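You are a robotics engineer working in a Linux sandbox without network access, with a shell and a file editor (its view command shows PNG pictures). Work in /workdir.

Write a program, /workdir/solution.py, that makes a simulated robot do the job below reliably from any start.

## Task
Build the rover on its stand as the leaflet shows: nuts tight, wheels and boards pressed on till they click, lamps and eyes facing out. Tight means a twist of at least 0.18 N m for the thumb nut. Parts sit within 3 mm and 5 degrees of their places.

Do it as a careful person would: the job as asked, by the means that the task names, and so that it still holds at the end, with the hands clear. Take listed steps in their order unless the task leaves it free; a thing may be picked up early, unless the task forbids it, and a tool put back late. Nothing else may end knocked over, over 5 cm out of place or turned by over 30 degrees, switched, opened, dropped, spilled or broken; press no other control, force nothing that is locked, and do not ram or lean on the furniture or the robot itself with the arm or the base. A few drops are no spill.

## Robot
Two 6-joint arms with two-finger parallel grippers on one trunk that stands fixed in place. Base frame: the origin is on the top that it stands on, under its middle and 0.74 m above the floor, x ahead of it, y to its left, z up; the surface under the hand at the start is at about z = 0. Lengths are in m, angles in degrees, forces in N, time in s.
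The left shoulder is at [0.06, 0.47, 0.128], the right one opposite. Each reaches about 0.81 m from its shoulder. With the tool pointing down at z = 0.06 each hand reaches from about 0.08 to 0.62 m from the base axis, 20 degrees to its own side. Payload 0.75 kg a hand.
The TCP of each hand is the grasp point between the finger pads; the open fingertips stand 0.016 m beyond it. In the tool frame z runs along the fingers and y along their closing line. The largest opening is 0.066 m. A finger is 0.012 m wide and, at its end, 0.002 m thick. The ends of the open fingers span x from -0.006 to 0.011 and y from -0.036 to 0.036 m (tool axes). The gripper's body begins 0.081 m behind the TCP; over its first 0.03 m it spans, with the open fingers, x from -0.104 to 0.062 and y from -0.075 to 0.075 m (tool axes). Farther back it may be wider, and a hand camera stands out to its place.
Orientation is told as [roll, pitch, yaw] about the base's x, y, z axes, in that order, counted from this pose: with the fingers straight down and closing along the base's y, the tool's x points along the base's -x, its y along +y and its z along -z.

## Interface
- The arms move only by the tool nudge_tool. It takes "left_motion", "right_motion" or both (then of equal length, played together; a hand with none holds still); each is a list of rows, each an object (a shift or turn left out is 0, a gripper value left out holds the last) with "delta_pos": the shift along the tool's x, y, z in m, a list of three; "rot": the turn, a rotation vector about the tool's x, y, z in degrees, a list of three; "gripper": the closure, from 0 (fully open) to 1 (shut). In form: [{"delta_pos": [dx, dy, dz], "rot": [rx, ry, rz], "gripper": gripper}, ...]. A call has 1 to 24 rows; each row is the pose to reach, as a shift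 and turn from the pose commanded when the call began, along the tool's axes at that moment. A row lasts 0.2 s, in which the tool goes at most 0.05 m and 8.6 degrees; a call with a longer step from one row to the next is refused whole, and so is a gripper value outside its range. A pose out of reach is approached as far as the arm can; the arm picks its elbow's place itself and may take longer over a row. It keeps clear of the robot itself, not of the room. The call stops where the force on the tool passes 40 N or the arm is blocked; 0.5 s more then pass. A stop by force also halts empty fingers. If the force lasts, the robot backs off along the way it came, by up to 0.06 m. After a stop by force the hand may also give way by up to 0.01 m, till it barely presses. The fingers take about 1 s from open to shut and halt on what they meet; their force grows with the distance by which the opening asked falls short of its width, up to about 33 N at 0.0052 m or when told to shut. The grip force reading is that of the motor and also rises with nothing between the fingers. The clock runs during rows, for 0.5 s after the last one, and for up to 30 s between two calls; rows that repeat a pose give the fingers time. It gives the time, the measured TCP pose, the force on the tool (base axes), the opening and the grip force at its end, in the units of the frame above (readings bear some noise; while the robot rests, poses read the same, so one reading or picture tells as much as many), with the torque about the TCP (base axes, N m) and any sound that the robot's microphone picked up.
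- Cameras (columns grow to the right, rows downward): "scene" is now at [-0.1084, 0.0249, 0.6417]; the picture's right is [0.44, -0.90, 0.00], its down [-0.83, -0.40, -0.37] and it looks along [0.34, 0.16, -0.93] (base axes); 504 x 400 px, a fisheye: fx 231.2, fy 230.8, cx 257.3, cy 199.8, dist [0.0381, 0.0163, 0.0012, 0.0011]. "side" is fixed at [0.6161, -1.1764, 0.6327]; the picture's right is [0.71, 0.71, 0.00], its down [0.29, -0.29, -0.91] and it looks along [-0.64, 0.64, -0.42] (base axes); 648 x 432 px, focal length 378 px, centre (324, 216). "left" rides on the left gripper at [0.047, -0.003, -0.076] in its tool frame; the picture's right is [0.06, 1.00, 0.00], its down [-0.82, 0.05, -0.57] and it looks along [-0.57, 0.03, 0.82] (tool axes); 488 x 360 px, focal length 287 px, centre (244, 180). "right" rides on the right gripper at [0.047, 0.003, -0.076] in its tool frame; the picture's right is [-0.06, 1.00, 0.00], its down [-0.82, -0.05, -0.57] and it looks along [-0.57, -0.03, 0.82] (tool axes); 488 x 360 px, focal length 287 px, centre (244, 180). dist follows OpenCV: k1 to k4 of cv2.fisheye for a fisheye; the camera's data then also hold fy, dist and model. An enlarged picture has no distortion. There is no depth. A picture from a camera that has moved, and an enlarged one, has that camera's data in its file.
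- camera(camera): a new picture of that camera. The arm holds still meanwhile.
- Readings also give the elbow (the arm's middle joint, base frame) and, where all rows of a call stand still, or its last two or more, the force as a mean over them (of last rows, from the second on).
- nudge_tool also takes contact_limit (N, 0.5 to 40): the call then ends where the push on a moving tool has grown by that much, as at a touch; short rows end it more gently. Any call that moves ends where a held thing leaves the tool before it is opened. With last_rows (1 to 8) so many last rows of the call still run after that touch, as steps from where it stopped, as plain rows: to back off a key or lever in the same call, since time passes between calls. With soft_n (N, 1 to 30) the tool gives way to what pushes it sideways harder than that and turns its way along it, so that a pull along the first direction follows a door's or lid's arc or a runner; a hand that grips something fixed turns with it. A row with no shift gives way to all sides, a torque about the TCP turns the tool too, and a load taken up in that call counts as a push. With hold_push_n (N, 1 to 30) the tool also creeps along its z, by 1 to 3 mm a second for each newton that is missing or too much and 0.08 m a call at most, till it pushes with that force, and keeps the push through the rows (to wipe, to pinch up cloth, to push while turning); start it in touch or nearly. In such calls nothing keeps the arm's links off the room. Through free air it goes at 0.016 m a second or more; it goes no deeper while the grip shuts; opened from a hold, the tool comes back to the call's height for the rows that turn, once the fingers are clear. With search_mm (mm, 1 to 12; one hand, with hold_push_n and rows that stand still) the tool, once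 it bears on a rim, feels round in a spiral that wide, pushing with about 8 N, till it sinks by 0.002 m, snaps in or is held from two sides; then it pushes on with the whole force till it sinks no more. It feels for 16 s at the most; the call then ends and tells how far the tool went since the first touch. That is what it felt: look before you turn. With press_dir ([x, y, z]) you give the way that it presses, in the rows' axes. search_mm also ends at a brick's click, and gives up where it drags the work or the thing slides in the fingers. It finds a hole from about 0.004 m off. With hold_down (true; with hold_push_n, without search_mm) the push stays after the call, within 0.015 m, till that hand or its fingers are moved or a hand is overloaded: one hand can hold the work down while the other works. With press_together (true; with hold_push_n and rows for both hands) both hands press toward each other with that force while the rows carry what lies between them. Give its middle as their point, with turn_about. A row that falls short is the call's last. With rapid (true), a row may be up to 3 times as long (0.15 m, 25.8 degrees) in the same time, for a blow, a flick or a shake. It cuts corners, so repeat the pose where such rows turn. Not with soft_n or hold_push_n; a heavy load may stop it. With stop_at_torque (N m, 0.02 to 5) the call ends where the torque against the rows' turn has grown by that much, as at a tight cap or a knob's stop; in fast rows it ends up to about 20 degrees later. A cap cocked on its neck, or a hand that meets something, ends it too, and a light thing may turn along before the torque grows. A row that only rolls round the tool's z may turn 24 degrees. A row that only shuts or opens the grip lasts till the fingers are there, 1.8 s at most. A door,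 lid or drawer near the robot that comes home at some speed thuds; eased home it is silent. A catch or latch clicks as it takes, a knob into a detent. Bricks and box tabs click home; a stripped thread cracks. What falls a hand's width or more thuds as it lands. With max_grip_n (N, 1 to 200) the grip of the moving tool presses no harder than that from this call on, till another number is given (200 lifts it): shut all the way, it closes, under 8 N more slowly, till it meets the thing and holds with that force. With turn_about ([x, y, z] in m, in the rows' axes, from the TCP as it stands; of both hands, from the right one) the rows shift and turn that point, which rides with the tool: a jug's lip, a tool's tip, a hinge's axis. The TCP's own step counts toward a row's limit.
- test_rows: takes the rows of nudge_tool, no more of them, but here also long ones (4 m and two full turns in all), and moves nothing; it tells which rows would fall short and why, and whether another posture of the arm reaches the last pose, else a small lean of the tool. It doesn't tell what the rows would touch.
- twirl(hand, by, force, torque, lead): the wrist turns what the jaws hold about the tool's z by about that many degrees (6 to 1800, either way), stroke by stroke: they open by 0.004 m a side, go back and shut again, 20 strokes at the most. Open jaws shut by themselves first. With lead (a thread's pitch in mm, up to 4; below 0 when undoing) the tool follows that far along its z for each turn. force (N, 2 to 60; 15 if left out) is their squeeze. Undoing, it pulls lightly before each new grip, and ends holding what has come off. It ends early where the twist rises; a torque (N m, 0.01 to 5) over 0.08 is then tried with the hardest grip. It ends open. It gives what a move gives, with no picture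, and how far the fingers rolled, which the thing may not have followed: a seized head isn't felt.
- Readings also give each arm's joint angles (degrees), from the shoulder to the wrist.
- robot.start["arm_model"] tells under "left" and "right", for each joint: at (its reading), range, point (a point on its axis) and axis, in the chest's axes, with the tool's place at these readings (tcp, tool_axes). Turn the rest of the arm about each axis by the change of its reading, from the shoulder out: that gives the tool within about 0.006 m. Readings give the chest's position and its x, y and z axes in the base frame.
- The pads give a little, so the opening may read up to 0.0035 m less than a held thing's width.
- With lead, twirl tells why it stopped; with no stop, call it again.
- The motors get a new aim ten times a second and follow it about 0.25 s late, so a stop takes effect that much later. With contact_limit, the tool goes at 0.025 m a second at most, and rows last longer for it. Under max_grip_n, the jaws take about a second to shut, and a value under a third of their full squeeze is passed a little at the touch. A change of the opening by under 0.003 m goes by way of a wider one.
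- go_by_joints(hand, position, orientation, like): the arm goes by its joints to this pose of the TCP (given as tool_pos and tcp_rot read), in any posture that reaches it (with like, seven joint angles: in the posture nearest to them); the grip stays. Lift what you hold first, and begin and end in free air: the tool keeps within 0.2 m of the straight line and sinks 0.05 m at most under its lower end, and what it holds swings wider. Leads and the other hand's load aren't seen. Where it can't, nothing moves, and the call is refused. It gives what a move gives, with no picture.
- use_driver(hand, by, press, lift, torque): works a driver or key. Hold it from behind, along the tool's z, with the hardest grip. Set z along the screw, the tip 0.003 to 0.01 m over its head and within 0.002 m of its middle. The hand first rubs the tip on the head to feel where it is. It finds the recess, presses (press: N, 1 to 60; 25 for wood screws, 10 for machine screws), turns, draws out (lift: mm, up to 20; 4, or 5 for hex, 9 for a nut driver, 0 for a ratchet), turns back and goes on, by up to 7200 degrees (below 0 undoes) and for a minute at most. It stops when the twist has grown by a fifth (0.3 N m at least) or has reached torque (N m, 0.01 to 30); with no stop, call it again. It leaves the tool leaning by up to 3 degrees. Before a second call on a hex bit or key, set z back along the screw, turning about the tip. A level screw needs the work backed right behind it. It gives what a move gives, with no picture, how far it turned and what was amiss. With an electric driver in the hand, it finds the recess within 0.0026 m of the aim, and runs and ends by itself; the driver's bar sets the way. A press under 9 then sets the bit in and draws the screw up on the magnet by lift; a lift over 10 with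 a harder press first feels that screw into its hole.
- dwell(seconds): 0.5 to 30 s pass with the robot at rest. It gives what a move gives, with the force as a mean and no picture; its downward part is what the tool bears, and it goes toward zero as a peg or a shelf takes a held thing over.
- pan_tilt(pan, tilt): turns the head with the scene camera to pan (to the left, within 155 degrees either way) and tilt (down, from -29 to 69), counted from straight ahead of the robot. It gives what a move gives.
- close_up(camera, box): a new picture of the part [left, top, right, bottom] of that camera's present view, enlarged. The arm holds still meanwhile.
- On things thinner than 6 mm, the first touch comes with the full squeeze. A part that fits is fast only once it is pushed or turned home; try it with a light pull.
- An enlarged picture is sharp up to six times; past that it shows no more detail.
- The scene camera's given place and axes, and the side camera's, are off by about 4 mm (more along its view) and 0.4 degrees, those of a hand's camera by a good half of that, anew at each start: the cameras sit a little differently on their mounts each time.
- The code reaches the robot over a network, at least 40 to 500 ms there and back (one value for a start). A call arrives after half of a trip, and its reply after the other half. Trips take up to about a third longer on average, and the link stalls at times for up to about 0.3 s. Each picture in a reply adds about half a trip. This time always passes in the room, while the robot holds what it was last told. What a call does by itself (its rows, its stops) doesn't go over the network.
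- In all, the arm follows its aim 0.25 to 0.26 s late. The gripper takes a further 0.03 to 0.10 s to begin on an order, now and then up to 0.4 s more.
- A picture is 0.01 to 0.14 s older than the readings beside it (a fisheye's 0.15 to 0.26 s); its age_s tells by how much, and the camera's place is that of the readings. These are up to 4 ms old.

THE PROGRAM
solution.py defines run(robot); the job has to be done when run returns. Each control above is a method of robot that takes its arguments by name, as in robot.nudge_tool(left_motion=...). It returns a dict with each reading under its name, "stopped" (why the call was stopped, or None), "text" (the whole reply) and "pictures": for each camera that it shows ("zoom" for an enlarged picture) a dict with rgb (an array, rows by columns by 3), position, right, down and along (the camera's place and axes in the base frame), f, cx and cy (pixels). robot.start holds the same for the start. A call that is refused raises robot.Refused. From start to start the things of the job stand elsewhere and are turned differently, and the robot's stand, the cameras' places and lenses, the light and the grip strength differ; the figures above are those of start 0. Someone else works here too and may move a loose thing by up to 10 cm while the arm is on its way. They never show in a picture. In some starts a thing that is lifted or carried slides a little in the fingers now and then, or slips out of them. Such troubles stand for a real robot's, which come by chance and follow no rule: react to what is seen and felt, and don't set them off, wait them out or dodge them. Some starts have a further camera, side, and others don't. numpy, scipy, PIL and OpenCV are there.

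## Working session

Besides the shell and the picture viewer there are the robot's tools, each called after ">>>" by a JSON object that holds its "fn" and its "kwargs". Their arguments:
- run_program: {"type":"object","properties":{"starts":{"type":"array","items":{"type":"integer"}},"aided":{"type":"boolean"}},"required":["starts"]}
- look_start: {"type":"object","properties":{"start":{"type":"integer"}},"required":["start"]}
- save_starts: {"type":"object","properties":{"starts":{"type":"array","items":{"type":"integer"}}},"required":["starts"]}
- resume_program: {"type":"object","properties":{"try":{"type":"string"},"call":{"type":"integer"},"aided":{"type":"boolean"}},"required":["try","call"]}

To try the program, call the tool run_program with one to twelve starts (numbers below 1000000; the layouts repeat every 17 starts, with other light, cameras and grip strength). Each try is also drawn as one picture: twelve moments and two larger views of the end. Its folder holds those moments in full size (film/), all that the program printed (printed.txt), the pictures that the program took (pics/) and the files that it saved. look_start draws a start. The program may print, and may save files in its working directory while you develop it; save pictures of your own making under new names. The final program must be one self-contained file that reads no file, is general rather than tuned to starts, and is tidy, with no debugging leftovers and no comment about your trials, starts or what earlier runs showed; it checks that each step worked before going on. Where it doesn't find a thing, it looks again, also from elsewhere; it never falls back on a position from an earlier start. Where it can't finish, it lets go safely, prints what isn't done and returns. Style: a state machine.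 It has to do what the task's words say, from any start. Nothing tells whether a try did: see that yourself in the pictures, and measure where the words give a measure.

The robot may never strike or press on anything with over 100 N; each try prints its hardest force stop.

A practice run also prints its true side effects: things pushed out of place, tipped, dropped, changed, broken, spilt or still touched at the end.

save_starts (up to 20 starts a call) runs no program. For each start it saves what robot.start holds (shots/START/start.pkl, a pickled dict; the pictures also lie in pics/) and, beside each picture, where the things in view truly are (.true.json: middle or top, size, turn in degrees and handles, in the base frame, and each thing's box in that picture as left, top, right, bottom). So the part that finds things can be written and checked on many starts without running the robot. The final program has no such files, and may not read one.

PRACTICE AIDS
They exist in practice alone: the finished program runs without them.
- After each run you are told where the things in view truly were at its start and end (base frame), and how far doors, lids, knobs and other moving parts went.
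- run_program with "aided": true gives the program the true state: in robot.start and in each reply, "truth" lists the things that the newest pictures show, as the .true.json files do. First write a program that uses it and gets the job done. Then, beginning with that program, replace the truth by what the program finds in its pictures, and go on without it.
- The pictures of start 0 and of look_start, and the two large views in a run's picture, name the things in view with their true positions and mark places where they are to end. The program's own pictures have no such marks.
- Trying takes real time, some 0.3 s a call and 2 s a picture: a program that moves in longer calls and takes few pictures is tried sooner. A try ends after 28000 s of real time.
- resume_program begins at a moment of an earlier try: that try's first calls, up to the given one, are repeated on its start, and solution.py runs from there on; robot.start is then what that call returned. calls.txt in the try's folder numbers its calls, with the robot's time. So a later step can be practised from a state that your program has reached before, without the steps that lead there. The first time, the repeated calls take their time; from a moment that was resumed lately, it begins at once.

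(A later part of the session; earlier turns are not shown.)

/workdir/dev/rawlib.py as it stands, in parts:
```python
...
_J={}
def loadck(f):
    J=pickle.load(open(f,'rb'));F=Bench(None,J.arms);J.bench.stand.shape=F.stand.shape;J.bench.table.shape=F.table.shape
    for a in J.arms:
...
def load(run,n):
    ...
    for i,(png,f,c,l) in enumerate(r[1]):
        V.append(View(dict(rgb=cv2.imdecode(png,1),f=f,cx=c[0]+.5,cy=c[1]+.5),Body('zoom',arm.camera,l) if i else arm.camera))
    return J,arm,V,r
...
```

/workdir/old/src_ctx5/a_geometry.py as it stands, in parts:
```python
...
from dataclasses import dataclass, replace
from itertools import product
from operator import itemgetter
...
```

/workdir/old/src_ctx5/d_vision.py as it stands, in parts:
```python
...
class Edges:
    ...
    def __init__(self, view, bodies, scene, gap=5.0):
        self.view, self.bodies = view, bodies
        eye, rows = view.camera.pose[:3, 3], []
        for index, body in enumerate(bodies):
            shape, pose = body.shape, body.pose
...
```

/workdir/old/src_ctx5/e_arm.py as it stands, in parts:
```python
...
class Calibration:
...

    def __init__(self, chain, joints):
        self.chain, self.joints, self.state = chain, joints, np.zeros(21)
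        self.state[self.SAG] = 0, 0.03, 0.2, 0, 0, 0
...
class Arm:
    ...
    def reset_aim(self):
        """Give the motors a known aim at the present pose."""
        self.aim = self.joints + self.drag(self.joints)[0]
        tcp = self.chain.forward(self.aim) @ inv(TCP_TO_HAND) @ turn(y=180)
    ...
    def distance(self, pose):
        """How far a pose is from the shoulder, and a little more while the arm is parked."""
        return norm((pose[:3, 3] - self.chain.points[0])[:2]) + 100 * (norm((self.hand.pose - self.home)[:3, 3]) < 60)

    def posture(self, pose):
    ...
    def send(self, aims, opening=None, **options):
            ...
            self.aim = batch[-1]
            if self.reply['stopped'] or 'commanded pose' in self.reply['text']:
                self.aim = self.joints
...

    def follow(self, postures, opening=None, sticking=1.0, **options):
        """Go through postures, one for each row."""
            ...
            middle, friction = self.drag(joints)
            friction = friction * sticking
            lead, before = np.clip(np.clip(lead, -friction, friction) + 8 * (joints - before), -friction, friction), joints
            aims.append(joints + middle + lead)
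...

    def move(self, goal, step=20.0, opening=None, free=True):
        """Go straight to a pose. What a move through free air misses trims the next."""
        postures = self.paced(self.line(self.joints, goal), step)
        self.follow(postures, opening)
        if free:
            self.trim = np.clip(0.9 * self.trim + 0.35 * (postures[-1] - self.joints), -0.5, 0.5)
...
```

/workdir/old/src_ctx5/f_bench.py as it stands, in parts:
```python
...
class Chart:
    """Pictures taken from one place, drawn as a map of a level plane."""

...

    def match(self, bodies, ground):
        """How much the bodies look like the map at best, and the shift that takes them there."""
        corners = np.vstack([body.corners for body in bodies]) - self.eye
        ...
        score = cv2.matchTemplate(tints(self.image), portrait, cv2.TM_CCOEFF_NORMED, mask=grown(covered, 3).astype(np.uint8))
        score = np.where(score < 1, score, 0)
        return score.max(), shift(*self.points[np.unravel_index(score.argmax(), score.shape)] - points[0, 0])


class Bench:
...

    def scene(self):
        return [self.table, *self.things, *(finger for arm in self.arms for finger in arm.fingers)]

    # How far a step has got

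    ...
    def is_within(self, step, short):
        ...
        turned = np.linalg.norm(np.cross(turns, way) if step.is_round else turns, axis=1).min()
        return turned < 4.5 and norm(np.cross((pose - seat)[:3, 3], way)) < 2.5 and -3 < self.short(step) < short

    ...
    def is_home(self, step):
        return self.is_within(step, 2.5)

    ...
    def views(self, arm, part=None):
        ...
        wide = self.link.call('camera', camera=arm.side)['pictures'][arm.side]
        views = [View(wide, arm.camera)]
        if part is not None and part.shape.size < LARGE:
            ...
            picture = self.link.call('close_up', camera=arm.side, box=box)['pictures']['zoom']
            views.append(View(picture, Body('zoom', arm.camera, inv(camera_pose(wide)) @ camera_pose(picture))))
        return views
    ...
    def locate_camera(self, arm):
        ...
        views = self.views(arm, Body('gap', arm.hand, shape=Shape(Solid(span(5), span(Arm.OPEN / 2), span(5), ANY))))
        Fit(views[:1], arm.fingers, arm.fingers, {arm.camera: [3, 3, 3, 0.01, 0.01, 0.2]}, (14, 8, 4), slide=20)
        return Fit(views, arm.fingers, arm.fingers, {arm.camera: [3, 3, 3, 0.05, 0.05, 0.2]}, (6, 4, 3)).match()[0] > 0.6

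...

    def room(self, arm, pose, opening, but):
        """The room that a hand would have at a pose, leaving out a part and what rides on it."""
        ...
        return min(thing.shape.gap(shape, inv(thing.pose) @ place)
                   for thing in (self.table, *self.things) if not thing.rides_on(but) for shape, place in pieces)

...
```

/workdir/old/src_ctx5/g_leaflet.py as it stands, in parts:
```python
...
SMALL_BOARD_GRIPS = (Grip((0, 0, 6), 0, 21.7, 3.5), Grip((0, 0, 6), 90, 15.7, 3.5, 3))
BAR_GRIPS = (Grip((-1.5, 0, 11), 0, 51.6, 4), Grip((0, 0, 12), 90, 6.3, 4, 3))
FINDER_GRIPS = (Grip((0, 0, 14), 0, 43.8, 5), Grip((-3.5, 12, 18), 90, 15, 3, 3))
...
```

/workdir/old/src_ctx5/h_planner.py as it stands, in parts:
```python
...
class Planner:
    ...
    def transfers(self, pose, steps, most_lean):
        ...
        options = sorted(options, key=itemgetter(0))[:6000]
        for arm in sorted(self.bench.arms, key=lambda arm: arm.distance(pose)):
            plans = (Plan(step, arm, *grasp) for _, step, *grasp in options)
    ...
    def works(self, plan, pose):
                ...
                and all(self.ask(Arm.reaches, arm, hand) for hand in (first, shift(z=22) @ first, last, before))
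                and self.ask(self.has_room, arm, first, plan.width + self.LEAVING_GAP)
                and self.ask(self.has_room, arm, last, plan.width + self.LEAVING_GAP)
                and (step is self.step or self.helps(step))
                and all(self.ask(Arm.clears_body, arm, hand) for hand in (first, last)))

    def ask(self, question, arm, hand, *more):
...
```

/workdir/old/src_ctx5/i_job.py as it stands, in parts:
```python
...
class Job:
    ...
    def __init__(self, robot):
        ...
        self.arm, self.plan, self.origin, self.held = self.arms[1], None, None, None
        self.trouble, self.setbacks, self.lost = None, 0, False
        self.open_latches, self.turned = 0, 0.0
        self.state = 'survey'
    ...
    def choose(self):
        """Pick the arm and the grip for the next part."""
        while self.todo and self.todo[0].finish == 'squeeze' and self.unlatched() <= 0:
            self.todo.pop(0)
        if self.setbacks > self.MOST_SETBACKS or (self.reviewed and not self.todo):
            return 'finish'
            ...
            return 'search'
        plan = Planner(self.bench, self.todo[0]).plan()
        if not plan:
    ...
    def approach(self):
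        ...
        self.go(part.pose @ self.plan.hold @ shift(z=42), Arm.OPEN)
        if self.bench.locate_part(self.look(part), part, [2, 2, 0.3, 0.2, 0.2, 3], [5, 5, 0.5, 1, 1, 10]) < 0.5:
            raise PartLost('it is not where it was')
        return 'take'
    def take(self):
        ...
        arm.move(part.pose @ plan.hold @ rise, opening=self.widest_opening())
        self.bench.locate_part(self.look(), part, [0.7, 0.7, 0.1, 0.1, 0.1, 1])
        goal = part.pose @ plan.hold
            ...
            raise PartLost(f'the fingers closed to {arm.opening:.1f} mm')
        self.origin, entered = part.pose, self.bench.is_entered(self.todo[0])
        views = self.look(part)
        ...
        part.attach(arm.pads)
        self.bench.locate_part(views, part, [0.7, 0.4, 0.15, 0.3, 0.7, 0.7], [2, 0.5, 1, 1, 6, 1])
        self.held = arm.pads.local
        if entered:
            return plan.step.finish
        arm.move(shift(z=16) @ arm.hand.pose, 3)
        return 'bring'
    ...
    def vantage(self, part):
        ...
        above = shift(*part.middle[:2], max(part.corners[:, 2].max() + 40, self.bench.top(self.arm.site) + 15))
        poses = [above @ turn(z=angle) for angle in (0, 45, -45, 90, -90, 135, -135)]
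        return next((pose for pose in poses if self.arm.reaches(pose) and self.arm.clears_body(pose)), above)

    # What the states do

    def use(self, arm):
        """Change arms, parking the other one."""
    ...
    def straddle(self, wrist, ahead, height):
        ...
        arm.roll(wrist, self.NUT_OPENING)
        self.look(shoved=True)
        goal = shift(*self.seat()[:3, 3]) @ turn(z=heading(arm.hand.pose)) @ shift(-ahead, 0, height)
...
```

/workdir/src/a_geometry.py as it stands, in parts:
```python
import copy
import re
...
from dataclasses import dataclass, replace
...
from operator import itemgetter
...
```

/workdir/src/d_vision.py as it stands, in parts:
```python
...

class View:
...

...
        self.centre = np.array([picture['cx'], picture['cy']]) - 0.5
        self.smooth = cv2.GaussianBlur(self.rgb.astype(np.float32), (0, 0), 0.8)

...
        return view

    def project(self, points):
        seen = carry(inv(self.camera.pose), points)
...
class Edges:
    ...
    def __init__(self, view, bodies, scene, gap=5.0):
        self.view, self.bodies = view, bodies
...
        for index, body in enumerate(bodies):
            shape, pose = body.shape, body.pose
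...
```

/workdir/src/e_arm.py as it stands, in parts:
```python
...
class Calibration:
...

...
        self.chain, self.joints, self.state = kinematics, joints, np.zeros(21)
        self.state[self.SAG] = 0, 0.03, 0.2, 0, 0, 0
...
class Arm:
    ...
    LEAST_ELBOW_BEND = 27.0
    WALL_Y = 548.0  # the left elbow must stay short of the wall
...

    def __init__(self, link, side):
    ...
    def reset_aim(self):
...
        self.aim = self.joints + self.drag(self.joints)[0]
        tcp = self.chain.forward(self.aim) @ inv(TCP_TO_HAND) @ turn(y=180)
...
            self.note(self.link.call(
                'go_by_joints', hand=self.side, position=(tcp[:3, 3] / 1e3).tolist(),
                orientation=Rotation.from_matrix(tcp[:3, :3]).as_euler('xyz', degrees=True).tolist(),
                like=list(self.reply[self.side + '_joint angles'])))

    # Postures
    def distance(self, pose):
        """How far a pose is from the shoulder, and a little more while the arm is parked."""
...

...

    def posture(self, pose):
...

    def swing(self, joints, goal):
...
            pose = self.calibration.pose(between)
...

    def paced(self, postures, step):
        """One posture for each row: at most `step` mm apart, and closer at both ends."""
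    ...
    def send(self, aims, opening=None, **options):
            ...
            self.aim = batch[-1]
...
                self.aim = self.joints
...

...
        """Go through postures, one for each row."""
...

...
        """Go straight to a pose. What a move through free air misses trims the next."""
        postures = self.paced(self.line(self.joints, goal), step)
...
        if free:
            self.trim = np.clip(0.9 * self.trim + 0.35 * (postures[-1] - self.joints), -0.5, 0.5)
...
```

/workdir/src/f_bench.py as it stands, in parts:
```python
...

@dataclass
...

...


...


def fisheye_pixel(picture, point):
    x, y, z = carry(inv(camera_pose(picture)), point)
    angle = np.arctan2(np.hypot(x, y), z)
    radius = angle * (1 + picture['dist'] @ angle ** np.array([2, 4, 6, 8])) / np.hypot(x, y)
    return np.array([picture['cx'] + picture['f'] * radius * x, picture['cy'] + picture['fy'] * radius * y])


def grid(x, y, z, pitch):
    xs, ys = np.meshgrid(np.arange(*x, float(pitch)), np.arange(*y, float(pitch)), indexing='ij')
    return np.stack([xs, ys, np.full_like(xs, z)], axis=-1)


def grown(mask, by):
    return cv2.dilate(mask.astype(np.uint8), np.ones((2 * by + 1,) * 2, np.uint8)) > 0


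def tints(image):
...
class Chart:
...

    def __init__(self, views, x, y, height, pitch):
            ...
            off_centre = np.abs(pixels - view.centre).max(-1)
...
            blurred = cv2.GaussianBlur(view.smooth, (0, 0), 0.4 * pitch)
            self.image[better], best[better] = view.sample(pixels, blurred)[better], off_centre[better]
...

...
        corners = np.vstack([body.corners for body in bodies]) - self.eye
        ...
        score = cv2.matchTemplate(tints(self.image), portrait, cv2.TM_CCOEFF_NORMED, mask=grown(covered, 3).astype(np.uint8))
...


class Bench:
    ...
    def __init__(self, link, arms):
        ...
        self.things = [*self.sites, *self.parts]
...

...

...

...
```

```bash
cd /workdir && rm -rf old/src_ctx5 && cp -r src old/src_ctx5 && cat > tmp/e1.py <<'E'
import sys;sys.path.insert(0,'/workdir/tools')
from sub import *
sub('src/a_geometry.py',("import re\n","import re\nfrom contextlib import suppress\n"))
# ---- vision
between('src/d_vision.py','class View:','    def project(','''class View:
    """A pinhole picture taken by `camera`, which is a Body, as are the `fingers` in front of it."""

    def __init__(self, picture, camera, fingers=()):
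        self.rgb, self.f, self.camera, self.fingers = picture['rgb'], picture['f'], camera, fingers
        self.centre = np.array([picture['cx'], picture['cy']]) - 0.5
        self.smooth = cv2.GaussianBlur(self.rgb.astype(np.float32), (0, 0), 0.8)

    def fixed(self):
        """A copy that stays where it is when the hand moves on."""
        view = copy.copy(self)
        view.camera, *view.fingers = (Body(body.name, None, body.pose, body.shape) for body in (self.camera, *self.fingers))
        return view

''')
sub('src/d_vision.py',("        eye, rows = view.camera.pose[:3, 3], []\n","        eye, scene, rows = view.camera.pose[:3, 3], [*scene, *view.fingers], []\n"))
# ---- arm
sub('src/e_arm.py',
("    WALL_Y = 548.0  # the left elbow must stay short of the wall\n","    WALL_Y = 548.0  # the left elbow must stay short of the wall\n    MAST_BERTH = 160.0  # how far a swinging hand keeps from the head's mast\n"),
('''        """Give the motors a known aim at the present pose."""
''','''        """Give the motors a known aim at the present pose, unless that is too near the robot's body."""
'''),
('''        self.note(self.link.call(
            'go_by_joints', hand=self.side, position=(tcp[:3, 3] / 1e3).tolist(),
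            orientation=Rotation.from_matrix(tcp[:3, :3]).as_euler('xyz', degrees=True).tolist(),
            like=list(self.reply[self.side + '_joint angles'])))
''','''        with suppress(Trouble):
            self.note(self.link.call(
                'go_by_joints', hand=self.side, position=(tcp[:3, 3] / 1e3).tolist(),
                orientation=Rotation.from_matrix(tcp[:3, :3]).as_euler('xyz', degrees=True).tolist(),
                like=list(self.reply[self.side + '_joint angles'])))
'''),
('''            if self.reply['stopped'] or 'commanded pose' in self.reply['text']:''','''            if self.reply['stopped'] or re.search('commanded pose|out of reach', self.reply['text']):'''),
('''    def move(self, goal, step=20.0, opening=None, free=True):''','''    def move(self, goal, step=20.0, opening=None, free=True, **options):'''),
('''        self.follow(postures, opening)
        if free:''','''        self.follow(postures, opening, **options)
        if free:'''),
('''    def follow(self, postures, opening=None, sticking=1.0, **options):''','''    def follow(self, postures, opening=None, **options):'''),
('''            friction = friction * sticking
''',''),
('''        return norm((pose[:3, 3] - self.chain.points[0])[:2]) + 100 * (norm((self.hand.pose - self.home)[:3, 3]) < 60)
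''','''        return norm((pose[:3, 3] - self.chain.points[0])[:2]) + 100 * self.is_parked()

    def is_parked(self):
        return norm((self.hand.pose - self.home)[:3, 3]) < 60
'''))
between('src/e_arm.py','    def swing(','    def paced(','''    def swing(self, joints, goal):
        """Postures along a level arc from a posture to a pose; a long one goes wide round the mast."""
        first, last, postures = self.calibration.pose(joints), self.posture(goal), []
        berth = self.MAST_BERTH * (norm(untwist(inv(first) @ goal) * [1, 1, 0, 1, 1, 2]) > 60)
        for between, height in zip(np.linspace(joints, last, 9), np.linspace(first[2, 3], goal[2, 3], 9)):
            pose = self.calibration.pose(between)
            outward = unit(pose[:2, 3]) * max(0, berth - norm(pose[:2, 3]))
            postures.append(self.calibration.inverse(self.leaned(shift(*outward, height - pose[2, 3]) @ pose), between))
        return postures + [last]

''')
# ---- bench
sub('src/f_bench.py',
('''def fisheye_pixel(''','''@dataclass
class Guess:
    """Where a part may be: `rise` higher than thought, give or take `doubt` along and about each
    axis. To be believed, a guess has to meet more of the part's edges by the share `handicap`."""

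    doubt: tuple
    handicap: float = 0.0
    rise: float = 0.0


UNMOVED = (Guess((0.7, 0.7, 0.1, 0.1, 0.1, 1)),)
RESTING = Guess((2, 2, 0.3, 0.2, 0.2, 3)), Guess((5, 5, 0.5, 1, 1, 10), 0.1)
FALLEN = Guess((4, 4, 0.5, 1, 1, 8)), Guess((4, 4, 5, 12, 12, 8), 0.15)
GRIPPED = Guess((0.7, 0.4, 0.15, 0.3, 0.7, 0.7)), Guess((2.5, 0.5, 0.5, 1, 1, 1), 0.1)
PLACED = (*UNMOVED, *(Guess((3, 3, 3, 6, 6, 6), 0.1, rise) for rise in (0, 4)))
CARRIED = (Guess((0.12, 0.3, 0.5, 0.3, 0.8, 0.5)),
           *(Guess((0.2, 0.3, 1.2, 0.3, 0.8, 0.5), 0.05, rise) for rise in (-1.5, -3.5, -6)),
           *(Guess((0.2, 0.3, 1.5, 0.3, 0.8, 0.5), 0.12, rise) for rise in (2.5, 6, 11)),
           Guess((2.5, 0.5, 2, 1, 0.8, 1), 0.12), Guess((2.5, 0.5, 3, 1, 8, 1), 0.3))


def fisheye_pixel('''),
('''    """Pictures taken from one place, drawn as a map of a level plane."""''','''    """The pictures taken from the place of the first, drawn as a map of a level plane."""'''),
('''            better = view.contains(pixels, 0) & (off_centre < best)
''','''            better = view.contains(pixels, 0) & (off_centre < best) & (norm(view.camera.pose[:3, 3] - self.eye) < 5)
'''),
('''    def match(self, bodies, ground):
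        """How much the bodies look like the map at best, and the shift that takes them there."""''','''    def match(self, bodies, ground, reach):
        """How much the bodies look like the map at best, and the shift within `reach` that takes them there."""'''),
('''        score = np.where(score < 1, score, 0)
        return score.max(), shift(*self.points[np.unravel_index(score.argmax(), score.shape)] - points[0, 0])
''','''        shifts = self.points[:len(score), :score.shape[1]] - points[0, 0]
        score = np.where((score < 1) & (np.linalg.norm(shifts, axis=-1) < reach), score, -1)
        return score.max(), shift(*shifts.reshape(-1, 3)[score.argmax()])
'''),
('''    def scene(self):
        return [self.table, *self.things, *(finger for arm in self.arms for finger in arm.fingers)]

''',''),
('''        self.named = {''','''        self.scene = [self.table, *self.things]
        self.named = {'''),
('''turned < 4.5 and norm(np.cross((pose - seat)[:3, 3], way)) < 2.5 and -3 < self.short(step) < short''','''turned < 4 and norm(np.cross((pose - seat)[:3, 3], way)) < 2.5 and -2 < self.short(step) < short'''),
('''        return self.is_within(step, 2.5)''','''        return self.is_within(step, 2)'''),
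('''        views = [View(wide, arm.camera)]''','''        views = [View(wide, arm.camera, arm.fingers)]'''),
('''Body('zoom', arm.camera, inv(camera_pose(wide)) @ camera_pose(picture))))''','''Body('zoom', arm.camera, inv(camera_pose(wide)) @ camera_pose(picture)), arm.fingers))'''),
('''Fit(views[:1], arm.fingers, arm.fingers,''','''Fit(views[:1], arm.fingers, [],'''),
('''Fit(views, arm.fingers, arm.fingers,''','''Fit(views, arm.fingers, [],'''),
('''    def room(self, arm, pose, opening, but):''','''    def room(self, arm, pose, opening, but=None):'''),
('''for thing in (self.table, *self.things) if not thing.rides_on(but)''','''for thing in self.scene if not thing.rides_on(but)'''),
)
between('src/f_bench.py','    def sweep(','    # From a hand','''    def sweep(self, site, chart, reach, most):
        """Shift a site within `reach`, and turn it by up to `most`, to where it looks most like the map."""
        for angles in np.arange(-most, most, 9), np.arange(-6, 7, 2):
            first, tried = site.pose, []
            for angle in angles:
                site.pose = first @ turn(z=angle)
                score, move = chart.match(self.group(site), WOOD, reach)
                tried.append((score, move @ site.pose))
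            site.pose, reach = max(tried, key=itemgetter(0))[1], 30

    def survey(self):
        """Find both trays and the stand. Tells whether all three are sure."""
        views, self.head.pose = self.overview()
        chart = Chart(views, *self.AREA, 8, 4)
        for site in self.sites:
            site.pose = shift(*np.mean(self.AREA, axis=1))
            self.sweep(site, chart, np.inf, 90 if site is self.stand else 180)
            chart.blank(self.group(site))
            Fit(views, self.group(site), [self.table, *self.group(site)], {site: FLAT * 5}, (8, 4))
        free = {self.head: [4, 4, 6, 0.4, 0.4, 0.4], **{site: FLAT * 50 for site in self.sites}}
        fit = Fit(views, self.things, self.scene, free, (5, 3))
        return all(fit.match(self.group(site))[0] > 0.45 for site in self.sites)

    def refind(self, site):
        """See whether a tray or the stand has been moved. The last millimetres are left to the hands."""
        chart, before = Chart(self.overview()[0], *self.AREA, 8, 4), site.pose
        for other in self.sites:
            if other is not site:
                chart.blank(self.group(other))
        self.sweep(site, chart, 160, 63)
        fit = self.locate(self.overview([site.middle])[0], self.group(site), site, FLAT * 5,
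                          [np.eye(4), inv(site.pose) @ before], 10)
        moved = fit.match()[0] > 0.45 and norm(untwist(inv(before) @ site.pose)) > 4
        if not moved:
            site.pose = before
        for arm in self.arms:
            if site in arm.sites:
                arm.sites[site].unsettle(site.pose[:3, 3], 3, 1)
                arm.known.discard(site)

''')
between('src/f_bench.py','    def locate(','    def locate_camera(','''    def locate(self, views, bodies, mover, doubt, offsets=(np.eye(4),), slide=0):
        """Fit `mover` from each offset in turn till one is good, and keep the best."""
        first, wide, tried = mover.local, [view for view in views if view.f < 1.5 * views[0].f], []
        for offset in offsets:
            mover.local = first @ offset
            fit = Fit(wide, bodies, self.scene, {mover: doubt}, (12, 6, 4) if slide > 20 else (6, 4), slide)
            tried.append((fit.match()[0], mover.local))
            if tried[-1][0] > 0.72:
                break
        mover.local = max(tried, key=itemgetter(0))[1]
        return Fit(views, bodies, self.scene, {mover: doubt}, (5, 3))

    def locate_part(self, views, part, guesses):
        """Correct where a part is, with what rides on it, by the best of the guesses. Their doubts hold
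        for the pads that hold the part, or else for level axes through its middle. Gives the share of
        its edges that were met, less the handicap."""
        base = mover = part.parent
        if all(base is not arm.pads for arm in self.arms):
            mover = Body('middle', local=shift(*part.middle))
        part.attach(mover)
        first, best = mover.pose, (-1, mover.pose)
        for guess in guesses:
            if best[0] < 0.98 - guess.handicap:
                mover.pose = shift(z=guess.rise) @ first
                slide = (0, 8, 22)[np.searchsorted([0.5, 2], max(guess.doubt[:3]))]
                share = self.locate(views, self.group(part), mover, guess.doubt, slide=slide).match()[0]
                best = max(best, (share - guess.handicap, mover.pose), key=itemgetter(0))
        share, mover.pose = best
        part.attach(base)
        return share

    def locate_hand(self, arm, views, but=None):
        """Correct where a hand is from what its camera sees of its site. Gives the share of the
        site's edges that were met; one part may be left out of that."""
        doubt = 1.3 * arm.calibration.doubt(arm.joints) + [0.3, 0.3, 0.1, 0.03, 0.03, 0.1]
        offsets = [twist(doubt * [0, 0, up, 0, 0, about]) for up in (0, 0.6, -0.6) for about in (0, 0.8, -0.8)]
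        sure, group = doubt[:3].max() < 1.5, self.group(arm.site)
        fit = self.locate(views, group, arm.hand, doubt, offsets[:1] if sure else offsets,
                          0 if sure else np.clip(4 * doubt[:3].max(), 10, 50))
        share, seen = fit.match([thing for thing in group if not thing.rides_on(but)])
        share = max(share, fit.match()[0])
        if share > 0.5:
            arm.calibration.learn(arm.joints, arm.hand.pose, 2 * fit.covariance)
        arm.note(arm.reply)
        return share if seen > 40 else 1.0

''')
between('src/f_bench.py','    def candidates(','    # Room','''    def candidates(self, part, views, centre, radius, pitch, before):
        """Scored poses in which a part may lie within a radius of a point, the likeliest first.
        It is a little likelier to stand upright, and to be turned as in the pose `before`."""
        reach = radius + 0.75 * part.shape.size
        chart = Chart(views, span(min(reach, 330), centre[0]), span(reach, centre[1]), centre[2], pitch)
        others = [thing for thing in self.scene if not thing.rides_on(part)]
        for other in self.parts:
            if other is not part and (not other.rides_on(self.stand) or other.shape.size == part.shape.size):
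                chart.blank([other])
        found = []
        for rest in part.shape.resting_poses():
            rough = []
            for angle, ground in product(range(0, 360, 12), (GREY, WOOD)):
                part.pose = turn(z=heading(before) + angle) @ rest
                part.pose = shift(*centre - part.middle) @ part.pose
                score, move = chart.match([part], ground, radius)
                rough.append((score + 0.02 * (angle == 0), move @ part.pose))
            for score, pose in distinct(rough, part.shape, 12, 50)[:5]:
                part.pose = pose
                ray = unit(part.middle - chart.eye)
                ground = chart.eye[2] + ray[2] * min(cast(others, chart.eye, ray[None])[0][0], -chart.eye[2] / ray[2])
                ground = ground if ground > 15 else self.ground(part.middle[:2])
                part.pose = shift(*ray * (ground + carry(rest, part.shape.middle)[2] - part.middle[2]) / ray[2]) @ pose
                share = self.locate_part(views, part, FALLEN)
                seen = sum(Edges(view, [part], self.scene).weight.sum() for view in views)
                odds = 1 + 0.05 * (lean(part.pose) < 30) + 0.07 * (norm(untwist(inv(before) @ part.pose)[3:]) < 50)
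                found.append((share * np.sqrt(max(score, 0)) * (seen / 100) ** 0.2 * odds, part.pose))
        return distinct(found, part.shape, 20, 360)

''')
sub('src/g_leaflet.py',("BAR_GRIPS = (Grip((-1.5, 0, 11), 0, 51.6, 4), Grip((0, 0, 12), 90, 6.3, 4, 3))","BAR_GRIPS = (Grip((-1.5, 0, 13), 0, 51.6, 4), Grip((0, 0, 13), 90, 6.3, 4, 3))"))
E
python3 tmp/e1.py && cat > tmp/e2.py <<'E'
import sys;sys.path.insert(0,'/workdir/tools')
from sub import *
between('src/h_planner.py','@dataclass\nclass Plan','    def holds(','''@dataclass
class Plan:
    """How a step is done: by which arm, with the hand at `hold` in the part's frame, after
    that frame is renamed by the turn `like`."""

    step: Step
    arm: Arm
    width: float
    hold: np.ndarray
    like: np.ndarray

    def resembles(self, other):
        return self.arm is other.arm and norm(untwist(inv(self.hold) @ other.hold)) < 10


class Planner:
    """Finds an arm and a grip that take a part to its seat, or else to a better place.
    A grip that is twice among the `failed` plans is not tried again."""

    TAKING_GAP, LEAVING_GAP = 16.0, 7.0  # how much wider than a part the fingers stand

    def __init__(self, bench, step, arms=(), failed=()):
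        self.bench, self.step, self.part = bench, step, bench.named[step.part]
        self.arms, self.failed, self.likes, self.answers = arms, failed, step.likes, {}

    def direct(self):
        """A plan that needs only one grip, with the hand about upright."""
        bench, step, part = self.bench, self.step, self.part
        if bench.is_entered(step):
            part.pose, self.likes = rigid(bench.seat(step)[:3, :3], part.pose[:3, 3]), step.likes[:1]
        return next(self.transfers(part.pose, [step], 32), None)

    def plan(self):
        relays = () if self.bench.is_entered(self.step) else self.relays()
        return self.direct() or next(chain(relays, self.transfers(self.part.pose, [self.step], 55)), None)

''')
sub('src/a_geometry.py',("from itertools import product","from itertools import chain, product"))
sub('src/h_planner.py',("sorted(self.bench.arms, key","sorted(self.arms, key"),
('''        return ((step.finish != 'screw' or lean(plan.hold) < 1)
''','''        hands = (first, last) if self.bench.way(step)[2] < -0.5 else (first, last, before)
        return ((step.finish != 'screw' or lean(plan.hold) < 1)
                and sum(plan.resembles(other) for other in self.failed) < 2
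'''),
('''                and self.ask(self.has_room, arm, first, plan.width + self.LEAVING_GAP)
                and self.ask(self.has_room, arm, last, plan.width + self.LEAVING_GAP)
''','''                and all(self.ask(self.has_room, arm, hand, plan.width + gap)
                        for hand in (first, last) for gap in (self.LEAVING_GAP, 2))
'''),
("for hand in (first, last)))\n","for hand in hands))\n"))
sub('src/e_arm.py',("    def __init__(self, chain, joints):\n        self.chain, self.joints, self.state = chain, joints,","    def __init__(self, kinematics, joints):\n        self.chain, self.joints, self.state = kinematics, joints,"))
J='src/i_job.py'
sub(J,("        self.trouble, self.setbacks, self.lost = None, 0, False\n","        self.trouble, self.setbacks, self.failed, self.lost = None, 0, [], False\n"))
between(J,"        plan = Planner(self.bench, self.todo[0]).plan()","        if not plan:\n            raise","""        bench, step, plan = self.bench, self.todo[0], None
        if self.arm is self.nearest_arm():
            plan = Planner(bench, step, [self.arm], self.failed).direct()
        if not plan:
            self.park()
            plan = Planner(bench, step, self.arms, self.failed).plan()
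""")
sub(J,("""        if not plan:
            raise PartLost('no grip reaches it')
        self.use(plan.arm)
""","""        if not plan:
            self.failed = []
            raise PartLost('no grip reaches it')
        self.arm = plan.arm
"""),
("""        if self.bench.locate_part(self.look(part), part, [2, 2, 0.3, 0.2, 0.2, 3], [5, 5, 0.5, 1, 1, 10]) < 0.5:
""","""        if self.bench.locate_part(self.look(part), part, UNMOVED if self.is_engaged() else RESTING) < 0.4:
"""),
("""        self.bench.locate_part(self.look(), part, [0.7, 0.7, 0.1, 0.1, 0.1, 1])""","""        self.bench.locate_part(self.look(), part, UNMOVED)"""),
("""        self.origin, entered = part.pose, self.bench.is_entered(self.todo[0])""","""        self.origin, engaged = part.pose, self.is_engaged()"""),
("""part, [0.7, 0.4, 0.15, 0.3, 0.7, 0.7], [2, 0.5, 1, 1, 6, 1])""","""part, GRIPPED)"""),
("""        if entered:
            return plan.step.finish
""","""        if engaged:
            return plan.step.finish
        self.turned = 0.0
"""))
between(J,"    def bring(","    def press(",'''    def bring(self):
        """Carry the part to where both it and its seat are in sight, with a look before going down."""
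        self.arm.work_at(self.bench.site_of(self.base))
        aside = shift(-25, 30) if self.part.shape.size > LARGE else shift()
        goal = shift(z=30 if self.is_sideways() else 18) @ self.hand_at(self.plan.step.entry + 5) @ aside
        above = self.bench.top(self.arm.site) + self.bench.hang(self.arm, goal) - goal[2, 3]
        if above > 0:
            self.go(shift(z=above + 10) @ goal)
            self.look()
        self.go(goal)
        self.check_hold()
        return 'insert'

    def insert(self):
        """Feel the part into its lead-in."""
        entry = self.plan.step.entry
        for attempt in range(5):
            self.arm.move(self.hand_at(entry + 5), 6)
            self.check_hold()
            self.arm.settle(self.hand_at(entry + 2), 0.7, 2, self.way())
            snaps = self.link.sounds.count('snap')
            for radius in 0, 1.8 + 0.5 * attempt:
                self.push(entry - 5, radius)
                if self.short() < entry - 2.5 or self.link.sounds.count('snap') > snaps:
                    return self.plan.step.finish
        raise Trouble('it does not go in')

    def lower(self):
        """Set the part all the way down; where it sticks, lift it a little and line it up again."""
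        for radius in 0, 0.8, 1.5:
            if self.short() < 1.2:
                break
            if radius:
                self.arm.settle(self.hand_at(min(self.short() + 3, self.plan.step.entry - 1.5)), 0.5, 1, self.way(), 3)
            self.push(-2, radius)
        return 'release'

''')
between(J,"    def inspect(","    # States: a nut",'''    def inspect(self):
        """See that the part stayed in its place."""
        part, step = self.part, self.todo[0]
        part.pose = self.seat()
        if self.bench.locate_part(self.study(self.seat() @ self.plan.hold @ shift(z=42)), part, PLACED) < 0.35:
            raise PartLost('it is not in its place')
        if not self.is_final():
            self.setbacks += 1
            return 'choose'
        if not self.bench.is_home(step):
            raise Trouble('it sits askew')
        if step.finish != 'lower':
            part.pose = self.seat()
        self.tick_off()
        return 'choose'

''')
between(J,"    def retreat(","    def report(",'''    def retreat(self):
        """Get clear after a trouble. If the site may have moved, look at it from the head."""
        arm, trouble = self.arm, self.trouble
        arm.reset_aim()
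        if self.plan:
            self.failed.append(self.plan)
        if self.is_carrying() and not self.grips():
            self.part.attach(self.bench.site_near(self.part.middle))
            self.lost = True
        elif self.is_carrying() and self.bench.is_entered(self.todo[0]):
            self.let_go(self.plan.width + Planner.LEAVING_GAP)
        if not self.is_carrying():
            self.plan = None
            arm.grip(min(Arm.OPEN, arm.opening + 6))
            self.back_off()
        elif norm((self.seat() - self.part.pose)[:3, 3]) < self.plan.step.entry + 2:
            arm.move(self.hand_at(self.plan.step.entry + 5), 3)
        if isinstance(trouble, (SiteLost, Stopped)) and arm.site:
            self.park()
            self.bench.refind(arm.site)
        if not self.is_carrying():
            return 'choose'
        self.lost = False
        if self.is_final() and (not isinstance(trouble, SiteLost) or self.setbacks > 2):
            self.plan = replace(self.plan, step=Planner(self.bench, self.todo[0]).setting_down(self.origin))
        return 'bring' if self.setbacks <= self.MOST_SETBACKS + 2 else 'finish'

    def search(self):
        """Look for a lost part from the head, nearby at first and then all over the bench.
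        A hand then looks at the likeliest places, and where the part was last."""
        bench, part, last = self.bench, self.part, self.part.pose
        self.park()
        centre, radius = (np.r_[part.middle[:2], 10], 130) if self.searches % 2 == 0 else (np.r_[160, 0, 10], 480)
        views = (bench.overview([centre]) if radius < 200 else bench.overview())[0]
        places = [pose for _, pose in bench.candidates(part, views, centre, radius, 2, last)[:3]]
        self.searches += 1
        try:
            for part.pose in *places, shift(z=TRAY_FLOOR - carry(last, part.shape.box())[:, 2].min()) @ last:
                if self.arm is not self.nearest_arm():
                    self.park()
                    self.arm = self.nearest_arm()
                self.arm.work_at(bench.site_near(part.middle))
                part.attach(self.arm.site)
                views = self.study(self.vantage(part))
                part.pose = bench.candidates(part, views, part.middle, 25, part.shape.size / 50, last)[0][1]
                if bench.locate_part(views, part, UNMOVED) > 0.55:
                    self.lost, self.searches, last = False, 0, part.pose
                    return 'choose'
        finally:
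            part.pose = last
        raise PartLost('it is not found')

    def review(self):
        """Look the rover over from two sides. A part that is not seen in its place is done again."""
        bench = self.bench
        self.arm.work_at(bench.stand)
        self.reviewed = True
        fit = Fit(self.study(self.vantage(bench.named['green board'])), bench.parts, bench.scene, {bench.stand: FLAT * 0.1}, (4,))
        for step in LEAFLET:
            share, seen = fit.match([bench.named[step.part]])
            if seen > 40 and share < 0.25:
                self.todo.append(step)
        return 'choose'

    def finish(self):
        """Set down what the hand still holds, and park it."""
        if self.is_carrying():
            with suppress(Stopped):
                self.arm.move(shift(z=-self.part.corners[:, 2].min()) @ self.arm.hand.pose, 4, contact_limit=8)
            self.let_go(self.plan.width + Planner.LEAVING_GAP)
            self.back_off()
        self.park()
        return 'report'

''')
sub(J,("self.trouble, self.setbacks, self.failed, self.lost = None, 0, [], False\n","self.trouble, self.setbacks, self.failed = None, 0, []\n        self.lost, self.searches = False, 0\n"),
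("""        while self.todo and self.todo[0].finish == 'squeeze' and self.unlatched() <= 0:
            self.todo.pop(0)
""","""        self.plan = None
"""),
("""    def is_sideways(self):""",'''    def is_engaged(self):
        """Whether the part is on its latch or thread, from which it must not be pulled."""
        return self.todo[0].finish != 'lower' and self.bench.is_entered(self.todo[0])

    def is_sideways(self):'''),
("""    def unknown_sites(self):""","""    def nearest_arm(self):
        return min(self.arms, key=lambda arm: arm.distance(self.part.pose))

    def unknown_sites(self):"""),
("""        poses = [above @ turn(z=angle) for angle in (0, 45, -45, 90, -90, 135, -135)]
        return next((pose for pose in poses if self.arm.reaches(pose) and self.arm.clears_body(pose)), above)
""",'''        return self.first_free([above @ turn(z=angle) for angle in (0, 45, -45, 90, -90, 135, -135)], above)

    def first_free(self, poses, otherwise):
        """The first of the poses to which the open hand can go."""
        arm = self.arm
        return next((pose for pose in map(arm.leaned, poses)
                     if arm.reaches(pose) and self.bench.room(arm, pose, Arm.OPEN) > 4 and arm.clears_body(pose)), otherwise)
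'''))
between(J,"    def use(","    def go(",'''    def park(self):
        if not self.arm.is_parked():
            self.go(self.arm.home)
            self.arm.reset_aim()

''')
between(J,"    def look(","    def let_go(",'''    def look(self, part=None, touching=False):
        """Take pictures from the hand, and correct from them where it is. While the hand is
        touching, the rover may rock, and a push from the side may slide the stand."""
        bench = self.bench
        views = bench.views(self.arm, part)
        if touching and (self.is_sideways() or self.plan.step.finish == 'screw'):
            bench.locate(views, bench.group(bench.stand), bench.stand, FLAT * 1.5, slide=10)
        if bench.locate_hand(self.arm, views, self.part if self.todo else None) < (0.25 if touching else 0.5):
            raise SiteLost('the hand does not see what it should')
        return views

    def study(self, pose):
        """Look from a pose and from beside it, which tells heights too."""
        raised = shift(z=max(0, self.bench.top(self.arm.site) + 10 - pose[2, 3])) @ pose
        beside = self.first_free([raised @ shift(y=y) for y in (45, -45)], shift(z=20) @ raised)
        views = []
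        for place in pose, beside:
            self.go(place, Arm.OPEN)
            views += [view.fixed() for view in self.look(self.part if self.todo else None)]
        return views

    def check_hold(self, touching=False):
        """Measure how the part sits in the fingers."""
        part, pads = self.part, self.arm.pads
        if not self.grips():
            raise PartLost('it has left the fingers')
        pads.local = self.held
        share = self.bench.locate_part(self.look(part, touching), part, CARRIED)
        if np.abs(untwist(inv(self.held) @ pads.local)).max() > 1.4:
            self.held = pads.local
        if share < 0.25 and self.is_final():
            raise Trouble('it is not seen in the fingers')

    def push(self, short, radius=0.0):
        """Aim the part this far short of home and see where it got to. With a radius, it first
        circles under a light load."""
        arm = self.arm
        if radius:
            arm.wiggle(self.hand_at(max(short, self.short() - 3)), self.way(), radius)
        arm.move(self.hand_at(short), np.clip(abs(self.short() - short) / 8, 1.5, 4), free=False)
        arm.relax()
        self.check_hold(touching=True)

''')
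sub(J,("self.look(shoved=True)","self.look(touching=True)"),
("""        self.arm.relax()
        self.part.attach(self.base)""","""        self.arm.relax()
        self.part.attach(self.base)"""))
between(J,"    def tick_off(","def run(robot)",'''    def tick_off(self):
        """Close a step. While a latch has popped, the pressed parts are pressed again, one by one."""
        sounds, unlatched, step = self.link.sounds, self.unlatched(), self.todo.pop(0)
        self.setbacks, self.failed = 0, []
        self.open_latches = max(0, unlatched) if 'pop' in sounds or step.finish == 'squeeze' else 0
        sounds.clear()
        if not self.open_latches:
            self.todo = [other for other in self.todo if other.finish != 'squeeze']
        elif step.finish != 'squeeze':
            pressed = [other for other in LEAFLET if other.finish == 'press' and other not in self.todo]
            pressed.sort(key=lambda other: other.way != step.way)
            self.todo[:0] = [replace(other, finish='squeeze') for other in 2 * pressed]
        elif not self.todo or self.todo[0].finish != 'squeeze':
            self.open_latches = 0


''')
between('src/f_bench.py','    def travel_height(','def distinct(','''    def hang(self, arm, pose):
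        """How far below the fingertips the hand or what it holds would reach at a pose, with some to spare."""
        held = [thing for thing in (arm.hand, *self.things) if thing.rides_on(arm.hand)]
        lowest = min(carry(pose @ inv(arm.hand.pose), thing.corners)[:, 2].min() - 0.1 * thing.shape.size for thing in held)
        return max(0, pose[2, 3] - lowest)

    def travel_height(self, arm, goal):
        """How high the fingertips must go to pass over all things on the way to a pose."""
        way = np.linspace(arm.hand.pose[:2, 3], goal[:2, 3], 12)
        tops = [thing.corners[:, 2].max() for thing in self.things if not thing.rides_on(arm.hand)
                and np.linalg.norm(way[:, None] - thing.corners[:, :2], axis=-1).min() < 130]
        return max(tops, default=0) + max(self.hang(arm, arm.hand.pose), self.hang(arm, goal)) + 20


''')
E
python3 tmp/e2.py && sed -i 's/if not before: say(.  refind.,a\[0\].name,a\[0\].pose\[:3,3\].round(1),round(heading(a\[0\].pose),1),r\[0\])/if not before: say("  refind",a[0].name,a[0].pose[:3,3].round(1),round(heading(a[0].pose),1))/' dev/harness.py && grep -n 'scene()' dev/{mock,harness,dry,rawlib}.py src/*; sed -n '/def press/,/def release/p' src/i_job.py
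```

```text
dev/mock.py:73:        if box or camera!='scene': p['rgb']=render(s.B.scene(),pose,p['f'],p['cx'],p['cy'],w,h)
    def press(self):
        """Press the part on till it clicks; with no click, try it with a light pull."""
        for beyond in (1.5, 3, 4.5) if self.is_sideways() else (4, 8, 12):
            for radius in 0, 1.2:
                if self.unlatched() > 0:
                    self.push(-beyond, radius)
            if 'snap' in self.link.sounds and self.short() < 2.5:
                return 'release'
        self.push(7)
        if self.short() > 3.5:
            raise Trouble('it does not click')
        self.push(-1)
        return 'release'

    def squeeze(self):
        """Press a part again that may have popped off its latch."""
        for radius in 0, 1.2:
            if self.unlatched() > 0:
                self.push(-3 if self.is_sideways() else -5, radius)
        return 'release'

    def release(self):
```

```bash
cd /workdir && cat > tmp/e3.py <<'E'
import sys;sys.path.insert(0,'/workdir/tools')
from sub import *
J='src/i_job.py'
sub('dev/mock.py',("s.B.scene()","s.B.scene+[f for a in s.A.values() for f in a.fingers]"))
sub(J,("""            self.part.attach(self.bench.site_near(self.part.middle))
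            self.lost = True
""","""            self.part.attach(self.bench.site_near(self.part.middle))
            self.part.pose = shift(z=TRAY_FLOOR - self.part.corners[:, 2].min()) @ self.part.pose
            self.lost = True
"""))
between(J,"    def search(","    def review(",'''    def search(self):
        """Look for a lost part from the head, nearby at first and then all over the bench.
        A hand then looks at the likeliest places, and where the part was last."""
        bench, part, last = self.bench, self.part, self.part.pose
        self.park()
        self.searches += 1
        if self.searches % 2:
            centre, radius, views = np.r_[part.middle[:2], 10], 130, bench.overview([part.middle])[0]
        else:
            centre, radius, views = np.r_[160, 0, 10], 480, bench.overview()[0]
        places = [pose for _, pose in bench.candidates(part, views, centre, radius, 2, last)[:3]]
        try:
            self.lost = not any(self.is_near(place, last) for place in (*places, last))
        finally:
            if self.lost:
                part.pose = last
        if self.lost:
            raise PartLost('it is not found')
        self.searches = 0
        return 'choose'

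''')
sub(J,('''    def check_hold(''','''    def is_near(self, place, last):
        """Look whether the lost part, last seen at `last`, lies near a place, and how."""
        bench, part = self.bench, self.part
        part.pose = place
        if self.arm is not self.nearest_arm():
            self.park()
            self.arm = self.nearest_arm()
        self.arm.work_at(bench.site_near(part.middle))
        part.attach(self.arm.site)
        views = self.study(self.vantage(part))
        part.pose = bench.candidates(part, views, part.middle, 25, part.shape.size / 50, last)[0][1]
        return bench.locate_part(views, part, UNMOVED) > 0.55

    def check_hold('''))
E
python3 tmp/e3.py; cat > tmp/st4.py <<'E'
import sys;sys.path.insert(0,'/workdir/dev')
from rawlib import *
N={'old':NUT,
'a':Shape(rod(0,0,12.67,(13,14),BLACK),rod(0,0,12.67,(4,13),BLACK,weight=.3),rod(0,0,7,(0,4),BLACK,weight=.5),hole(0,0,3.3,14),spacing=1.),
'b':Shape(rod(0,0,12.5,(13,14),BLACK),rod(0,0,12.5,(4,13),BLACK,weight=.3),rod(0,0,7,(0,4),BLACK,weight=.5),hole(0,0,3.4,14),spacing=1.),
'c':Shape(rod(0,0,12.85,(13,14),BLACK),rod(0,0,12.85,(4,13),BLACK,weight=.3),rod(0,0,7,(0,4),BLACK,weight=.5),hole(0,0,3.2,14),spacing=1.)}
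ims=[];L=[]
for s in(1,2,3,5,16):
  run=f'022_start{s}'
  for n in looks(run):
    r=raw(run,n)
    if not r[7] or 'nut' not in r[7] or r[6] not in('approach','inspect') or (s==5 and n>600): continue
    o=[]
    for k,sh in N.items():
        J,arm,V,r=load(run,n);B=J.bench;P=B.named[r[7]];P.shape=NUT;f=fit_hand(J,arm,V,r);P.shape=sh
        if r[6]=='approach': P.pose=B.packed(P)
        p0=P.pose;m=B.locate_part(V,P,RESTING[:1]);o.append('%s %.2f %s'%(k,m,(P.pose-p0)[:3,3].round(1)))
        if k=='a' and len(ims)<12:
            e=Edges(V[1],[P],B.scene);e.seek(3);ims.append(overlay(e,1,True)[40:320,104:384]);L.append(f'{s} {n}')
    print(s,n,r[6][:3],*o)
tile(ims,L,'/workdir/tmp/a.png',6,1)
E
python3 tmp/st4.py
```

```text
Traceback (most recent call last):
  File "/workdir/tmp/st4.py", line 15, in <module>
    J,arm,V,r=load(run,n);B=J.bench;P=B.named[r[7]];P.shape=NUT;f=fit_hand(J,arm,V,r);P.shape=sh
                                                                  ~~~~~~~~^^^^^^^^^^^
  File "/workdir/dev/rawlib.py", line 34, in fit_hand
    return J.bench.locate(V,J.bench.group(arm.site),arm.hand,doubt,[np.eye(4)],0 if sure else np.clip(4*doubt[:3].max(),10,50))
           ~~~~~~~~~~~~~~^^^^^^^^^^^^^^^^^^^^^^^^^^^^^^^^^^^^^^^^^^^^^^^^^^^^^^^^^^^^^^^^^^^^^^^^^^^^^^^^^^^^^^^^^^^^^^^^^^^^^^
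  File "/workdir/dev/harness.py", line 30, in new
    if G.job is None: return old(self,*a,**k)
                             ~~~^^^^^^^^^^^^^
  File "/workdir/src/f_bench.py", line 227, in locate
    fit = Fit(wide, bodies, self.scene, {mover: doubt}, (12, 6, 4) if slide > 20 else (6, 4), slide)
                            ^^^^^^^^^^
AttributeError: 'Bench' object has no attribute 'scene'
```

View /workdir/tmp/a.png

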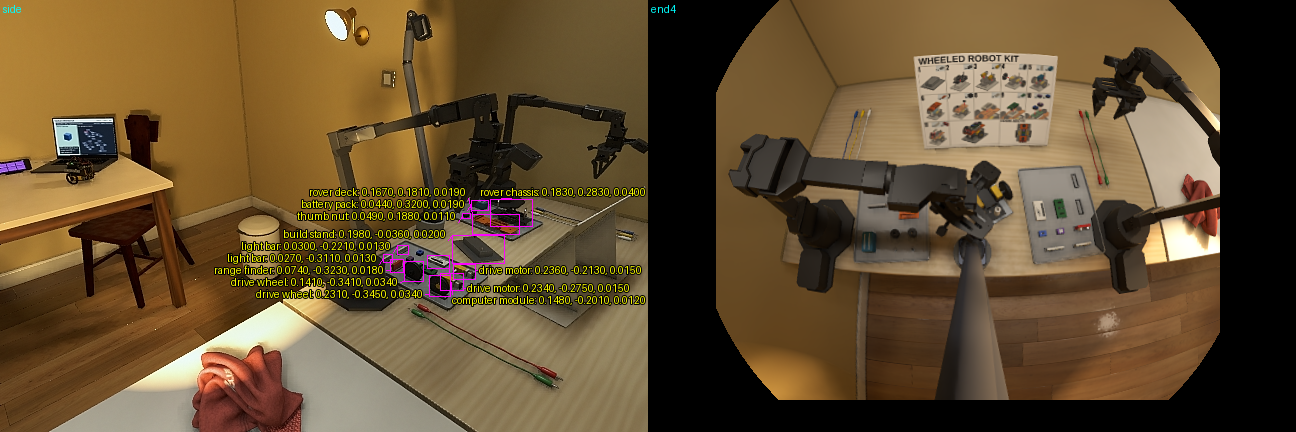

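```bash
cd /workdir && python3 - <<'E'
import sys;sys.path.insert(0,'/workdir/tools')
from sub import *
sub('dev/rawlib.py',("def loadck(f):\n    J=pickle.load(open(f,'rb'));","def loadck(f): return mend(pickle.load(open(f,'rb')))\ndef mend(J):\n    J.bench.scene=[J.bench.table,*J.bench.things];"),("if i else arm.camera))","if i else arm.camera,arm.fingers))"))
E
python3 tmp/st4.py
```

```text
1 634 app old 0.60 [-0.   0.   0.1] a 0.71 [0.  0.1 0. ] b 0.68 [0.2 0.1 0.1] c 0.70 [-0.1  0.1 -0. ]
1 837 ins old 0.69 [0.1 0.2 0.2] a 0.81 [0.2 0.2 0.1] b 0.68 [0.3 0.  0.1] c 0.81 [ 0.1  0.2 -0.1]
1 842 app old 0.66 [-0.  -0.   0.1] a 0.75 [0. 0. 0.] b 0.70 [ 0.1 -0.   0.1] c 0.77 [-0.1  0.1 -0. ]
1 1027 ins old 0.56 [ 0.9 -0.3  0.1] a 0.70 [ 0.9 -0.3  0.1] b 0.57 [ 1.1 -0.4  0.1] c 0.75 [ 0.8 -0.2  0. ]
2 556 app old 0.46 [0.  0.  0.1] a 0.59 [0.  0.1 0. ] b 0.53 [0.2 0.  0.1] c 0.56 [-0.1  0.1  0. ]
2 576 app old 0.47 [-0.1  0.1  0. ] a 0.59 [-0.1  0.1  0. ] b 0.54 [0.  0.1 0.1] c 0.61 [-0.3  0.2  0. ]
2 783 ins old 0.69 [-0.2  0.5  0.2] a 0.77 [-0.1  0.6  0.1] b 0.64 [0.1 0.4 0.1] c 0.80 [-0.1  0.6 -0. ]
2 788 app old 0.57 [-0.  -0.   0.1] a 0.66 [0. 0. 0.] b 0.63 [ 0.1 -0.   0.1] c 0.67 [-0.2  0.   0. ]
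2 1016 ins old 0.57 [-0.1 -0.   0.1] a 0.70 [-0.1  0.   0.1] b 0.59 [ 0.1 -0.1  0.1] c 0.72 [-0.1  0.  -0. ]
3 686 app old 0.12 [ 1.  -0.8  0. ] a 0.12 [ 0.8 -0.7  0. ] b 0.12 [ 1.  -0.7  0. ] c 0.12 [ 0.7 -0.6  0. ]
3 907 ins old 0.58 [ 0.  -0.2  0.1] a 0.73 [ 0.  -0.2  0.1] b 0.62 [ 0.1 -0.4  0.1] c 0.73 [-0.1 -0.2 -0. ]
3 912 app old 0.53 [-0. -0.  0.] a 0.63 [0.  0.1 0. ] b 0.60 [ 0.1 -0.   0.1] c 0.63 [-0.2  0.  -0. ]
3 1125 ins old 0.58 [-0.1 -0.9  0.1] a 0.69 [-0.  -0.9  0.1] b 0.56 [ 0.2 -1.1  0.1] c 0.78 [-0.  -0.8  0. ]
5 551 app old 0.46 [0.  0.1 0.1] a 0.51 [0.1 0.1 0. ] b 0.45 [0.3 0.2 0.1] c 0.53 [-0.   0.1  0. ]
5 571 app old 0.72 [-1.1 -0.1  0.2] a 0.76 [-1.3 -0.1  0.2] b 0.65 [-1.5 -0.   0.2] c 0.84 [-1.1 -0.1  0. ]
5 597 ins old 0.70 [-0.6  0.  -0.1] a 0.49 [-0.7 -0.1 -0. ] b 0.43 [-1.1 -0.1  0.1] c 0.50 [-0.2 -0.  -0.2]
16 676 app old 0.49 [-0.   0.1  0.1] a 0.65 [-0.   0.1  0.1] b 0.59 [0.1 0.1 0.1] c 0.64 [-0.1 -0.   0. ]
16 726 app old 0.54 [ 0.9  0.2 -0. ] a 0.64 [0.  0.1 0. ] b 0.56 [0.  0.  0.1] c 0.61 [ 0.2  0.2 -0.1]
16 911 ins old 0.61 [ 0.6 -0.4  0.1] a 0.72 [ 0.7 -0.4  0.1] b 0.62 [ 0.8 -0.5  0.1] c 0.76 [ 0.6 -0.3 -0. ]
16 916 app old 0.55 [-0. -0.  0.] a 0.71 [0. 0. 0.] b 0.66 [ 0.1 -0.   0.1] c 0.69 [-0.2  0.1 -0. ]
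16 1114 ins old 0.65 [0.  0.1 0.1] a 0.76 [0.1 0.1 0.1] b 0.63 [ 0.2 -0.   0.1] c 0.81 [ 0.   0.2 -0. ]
```

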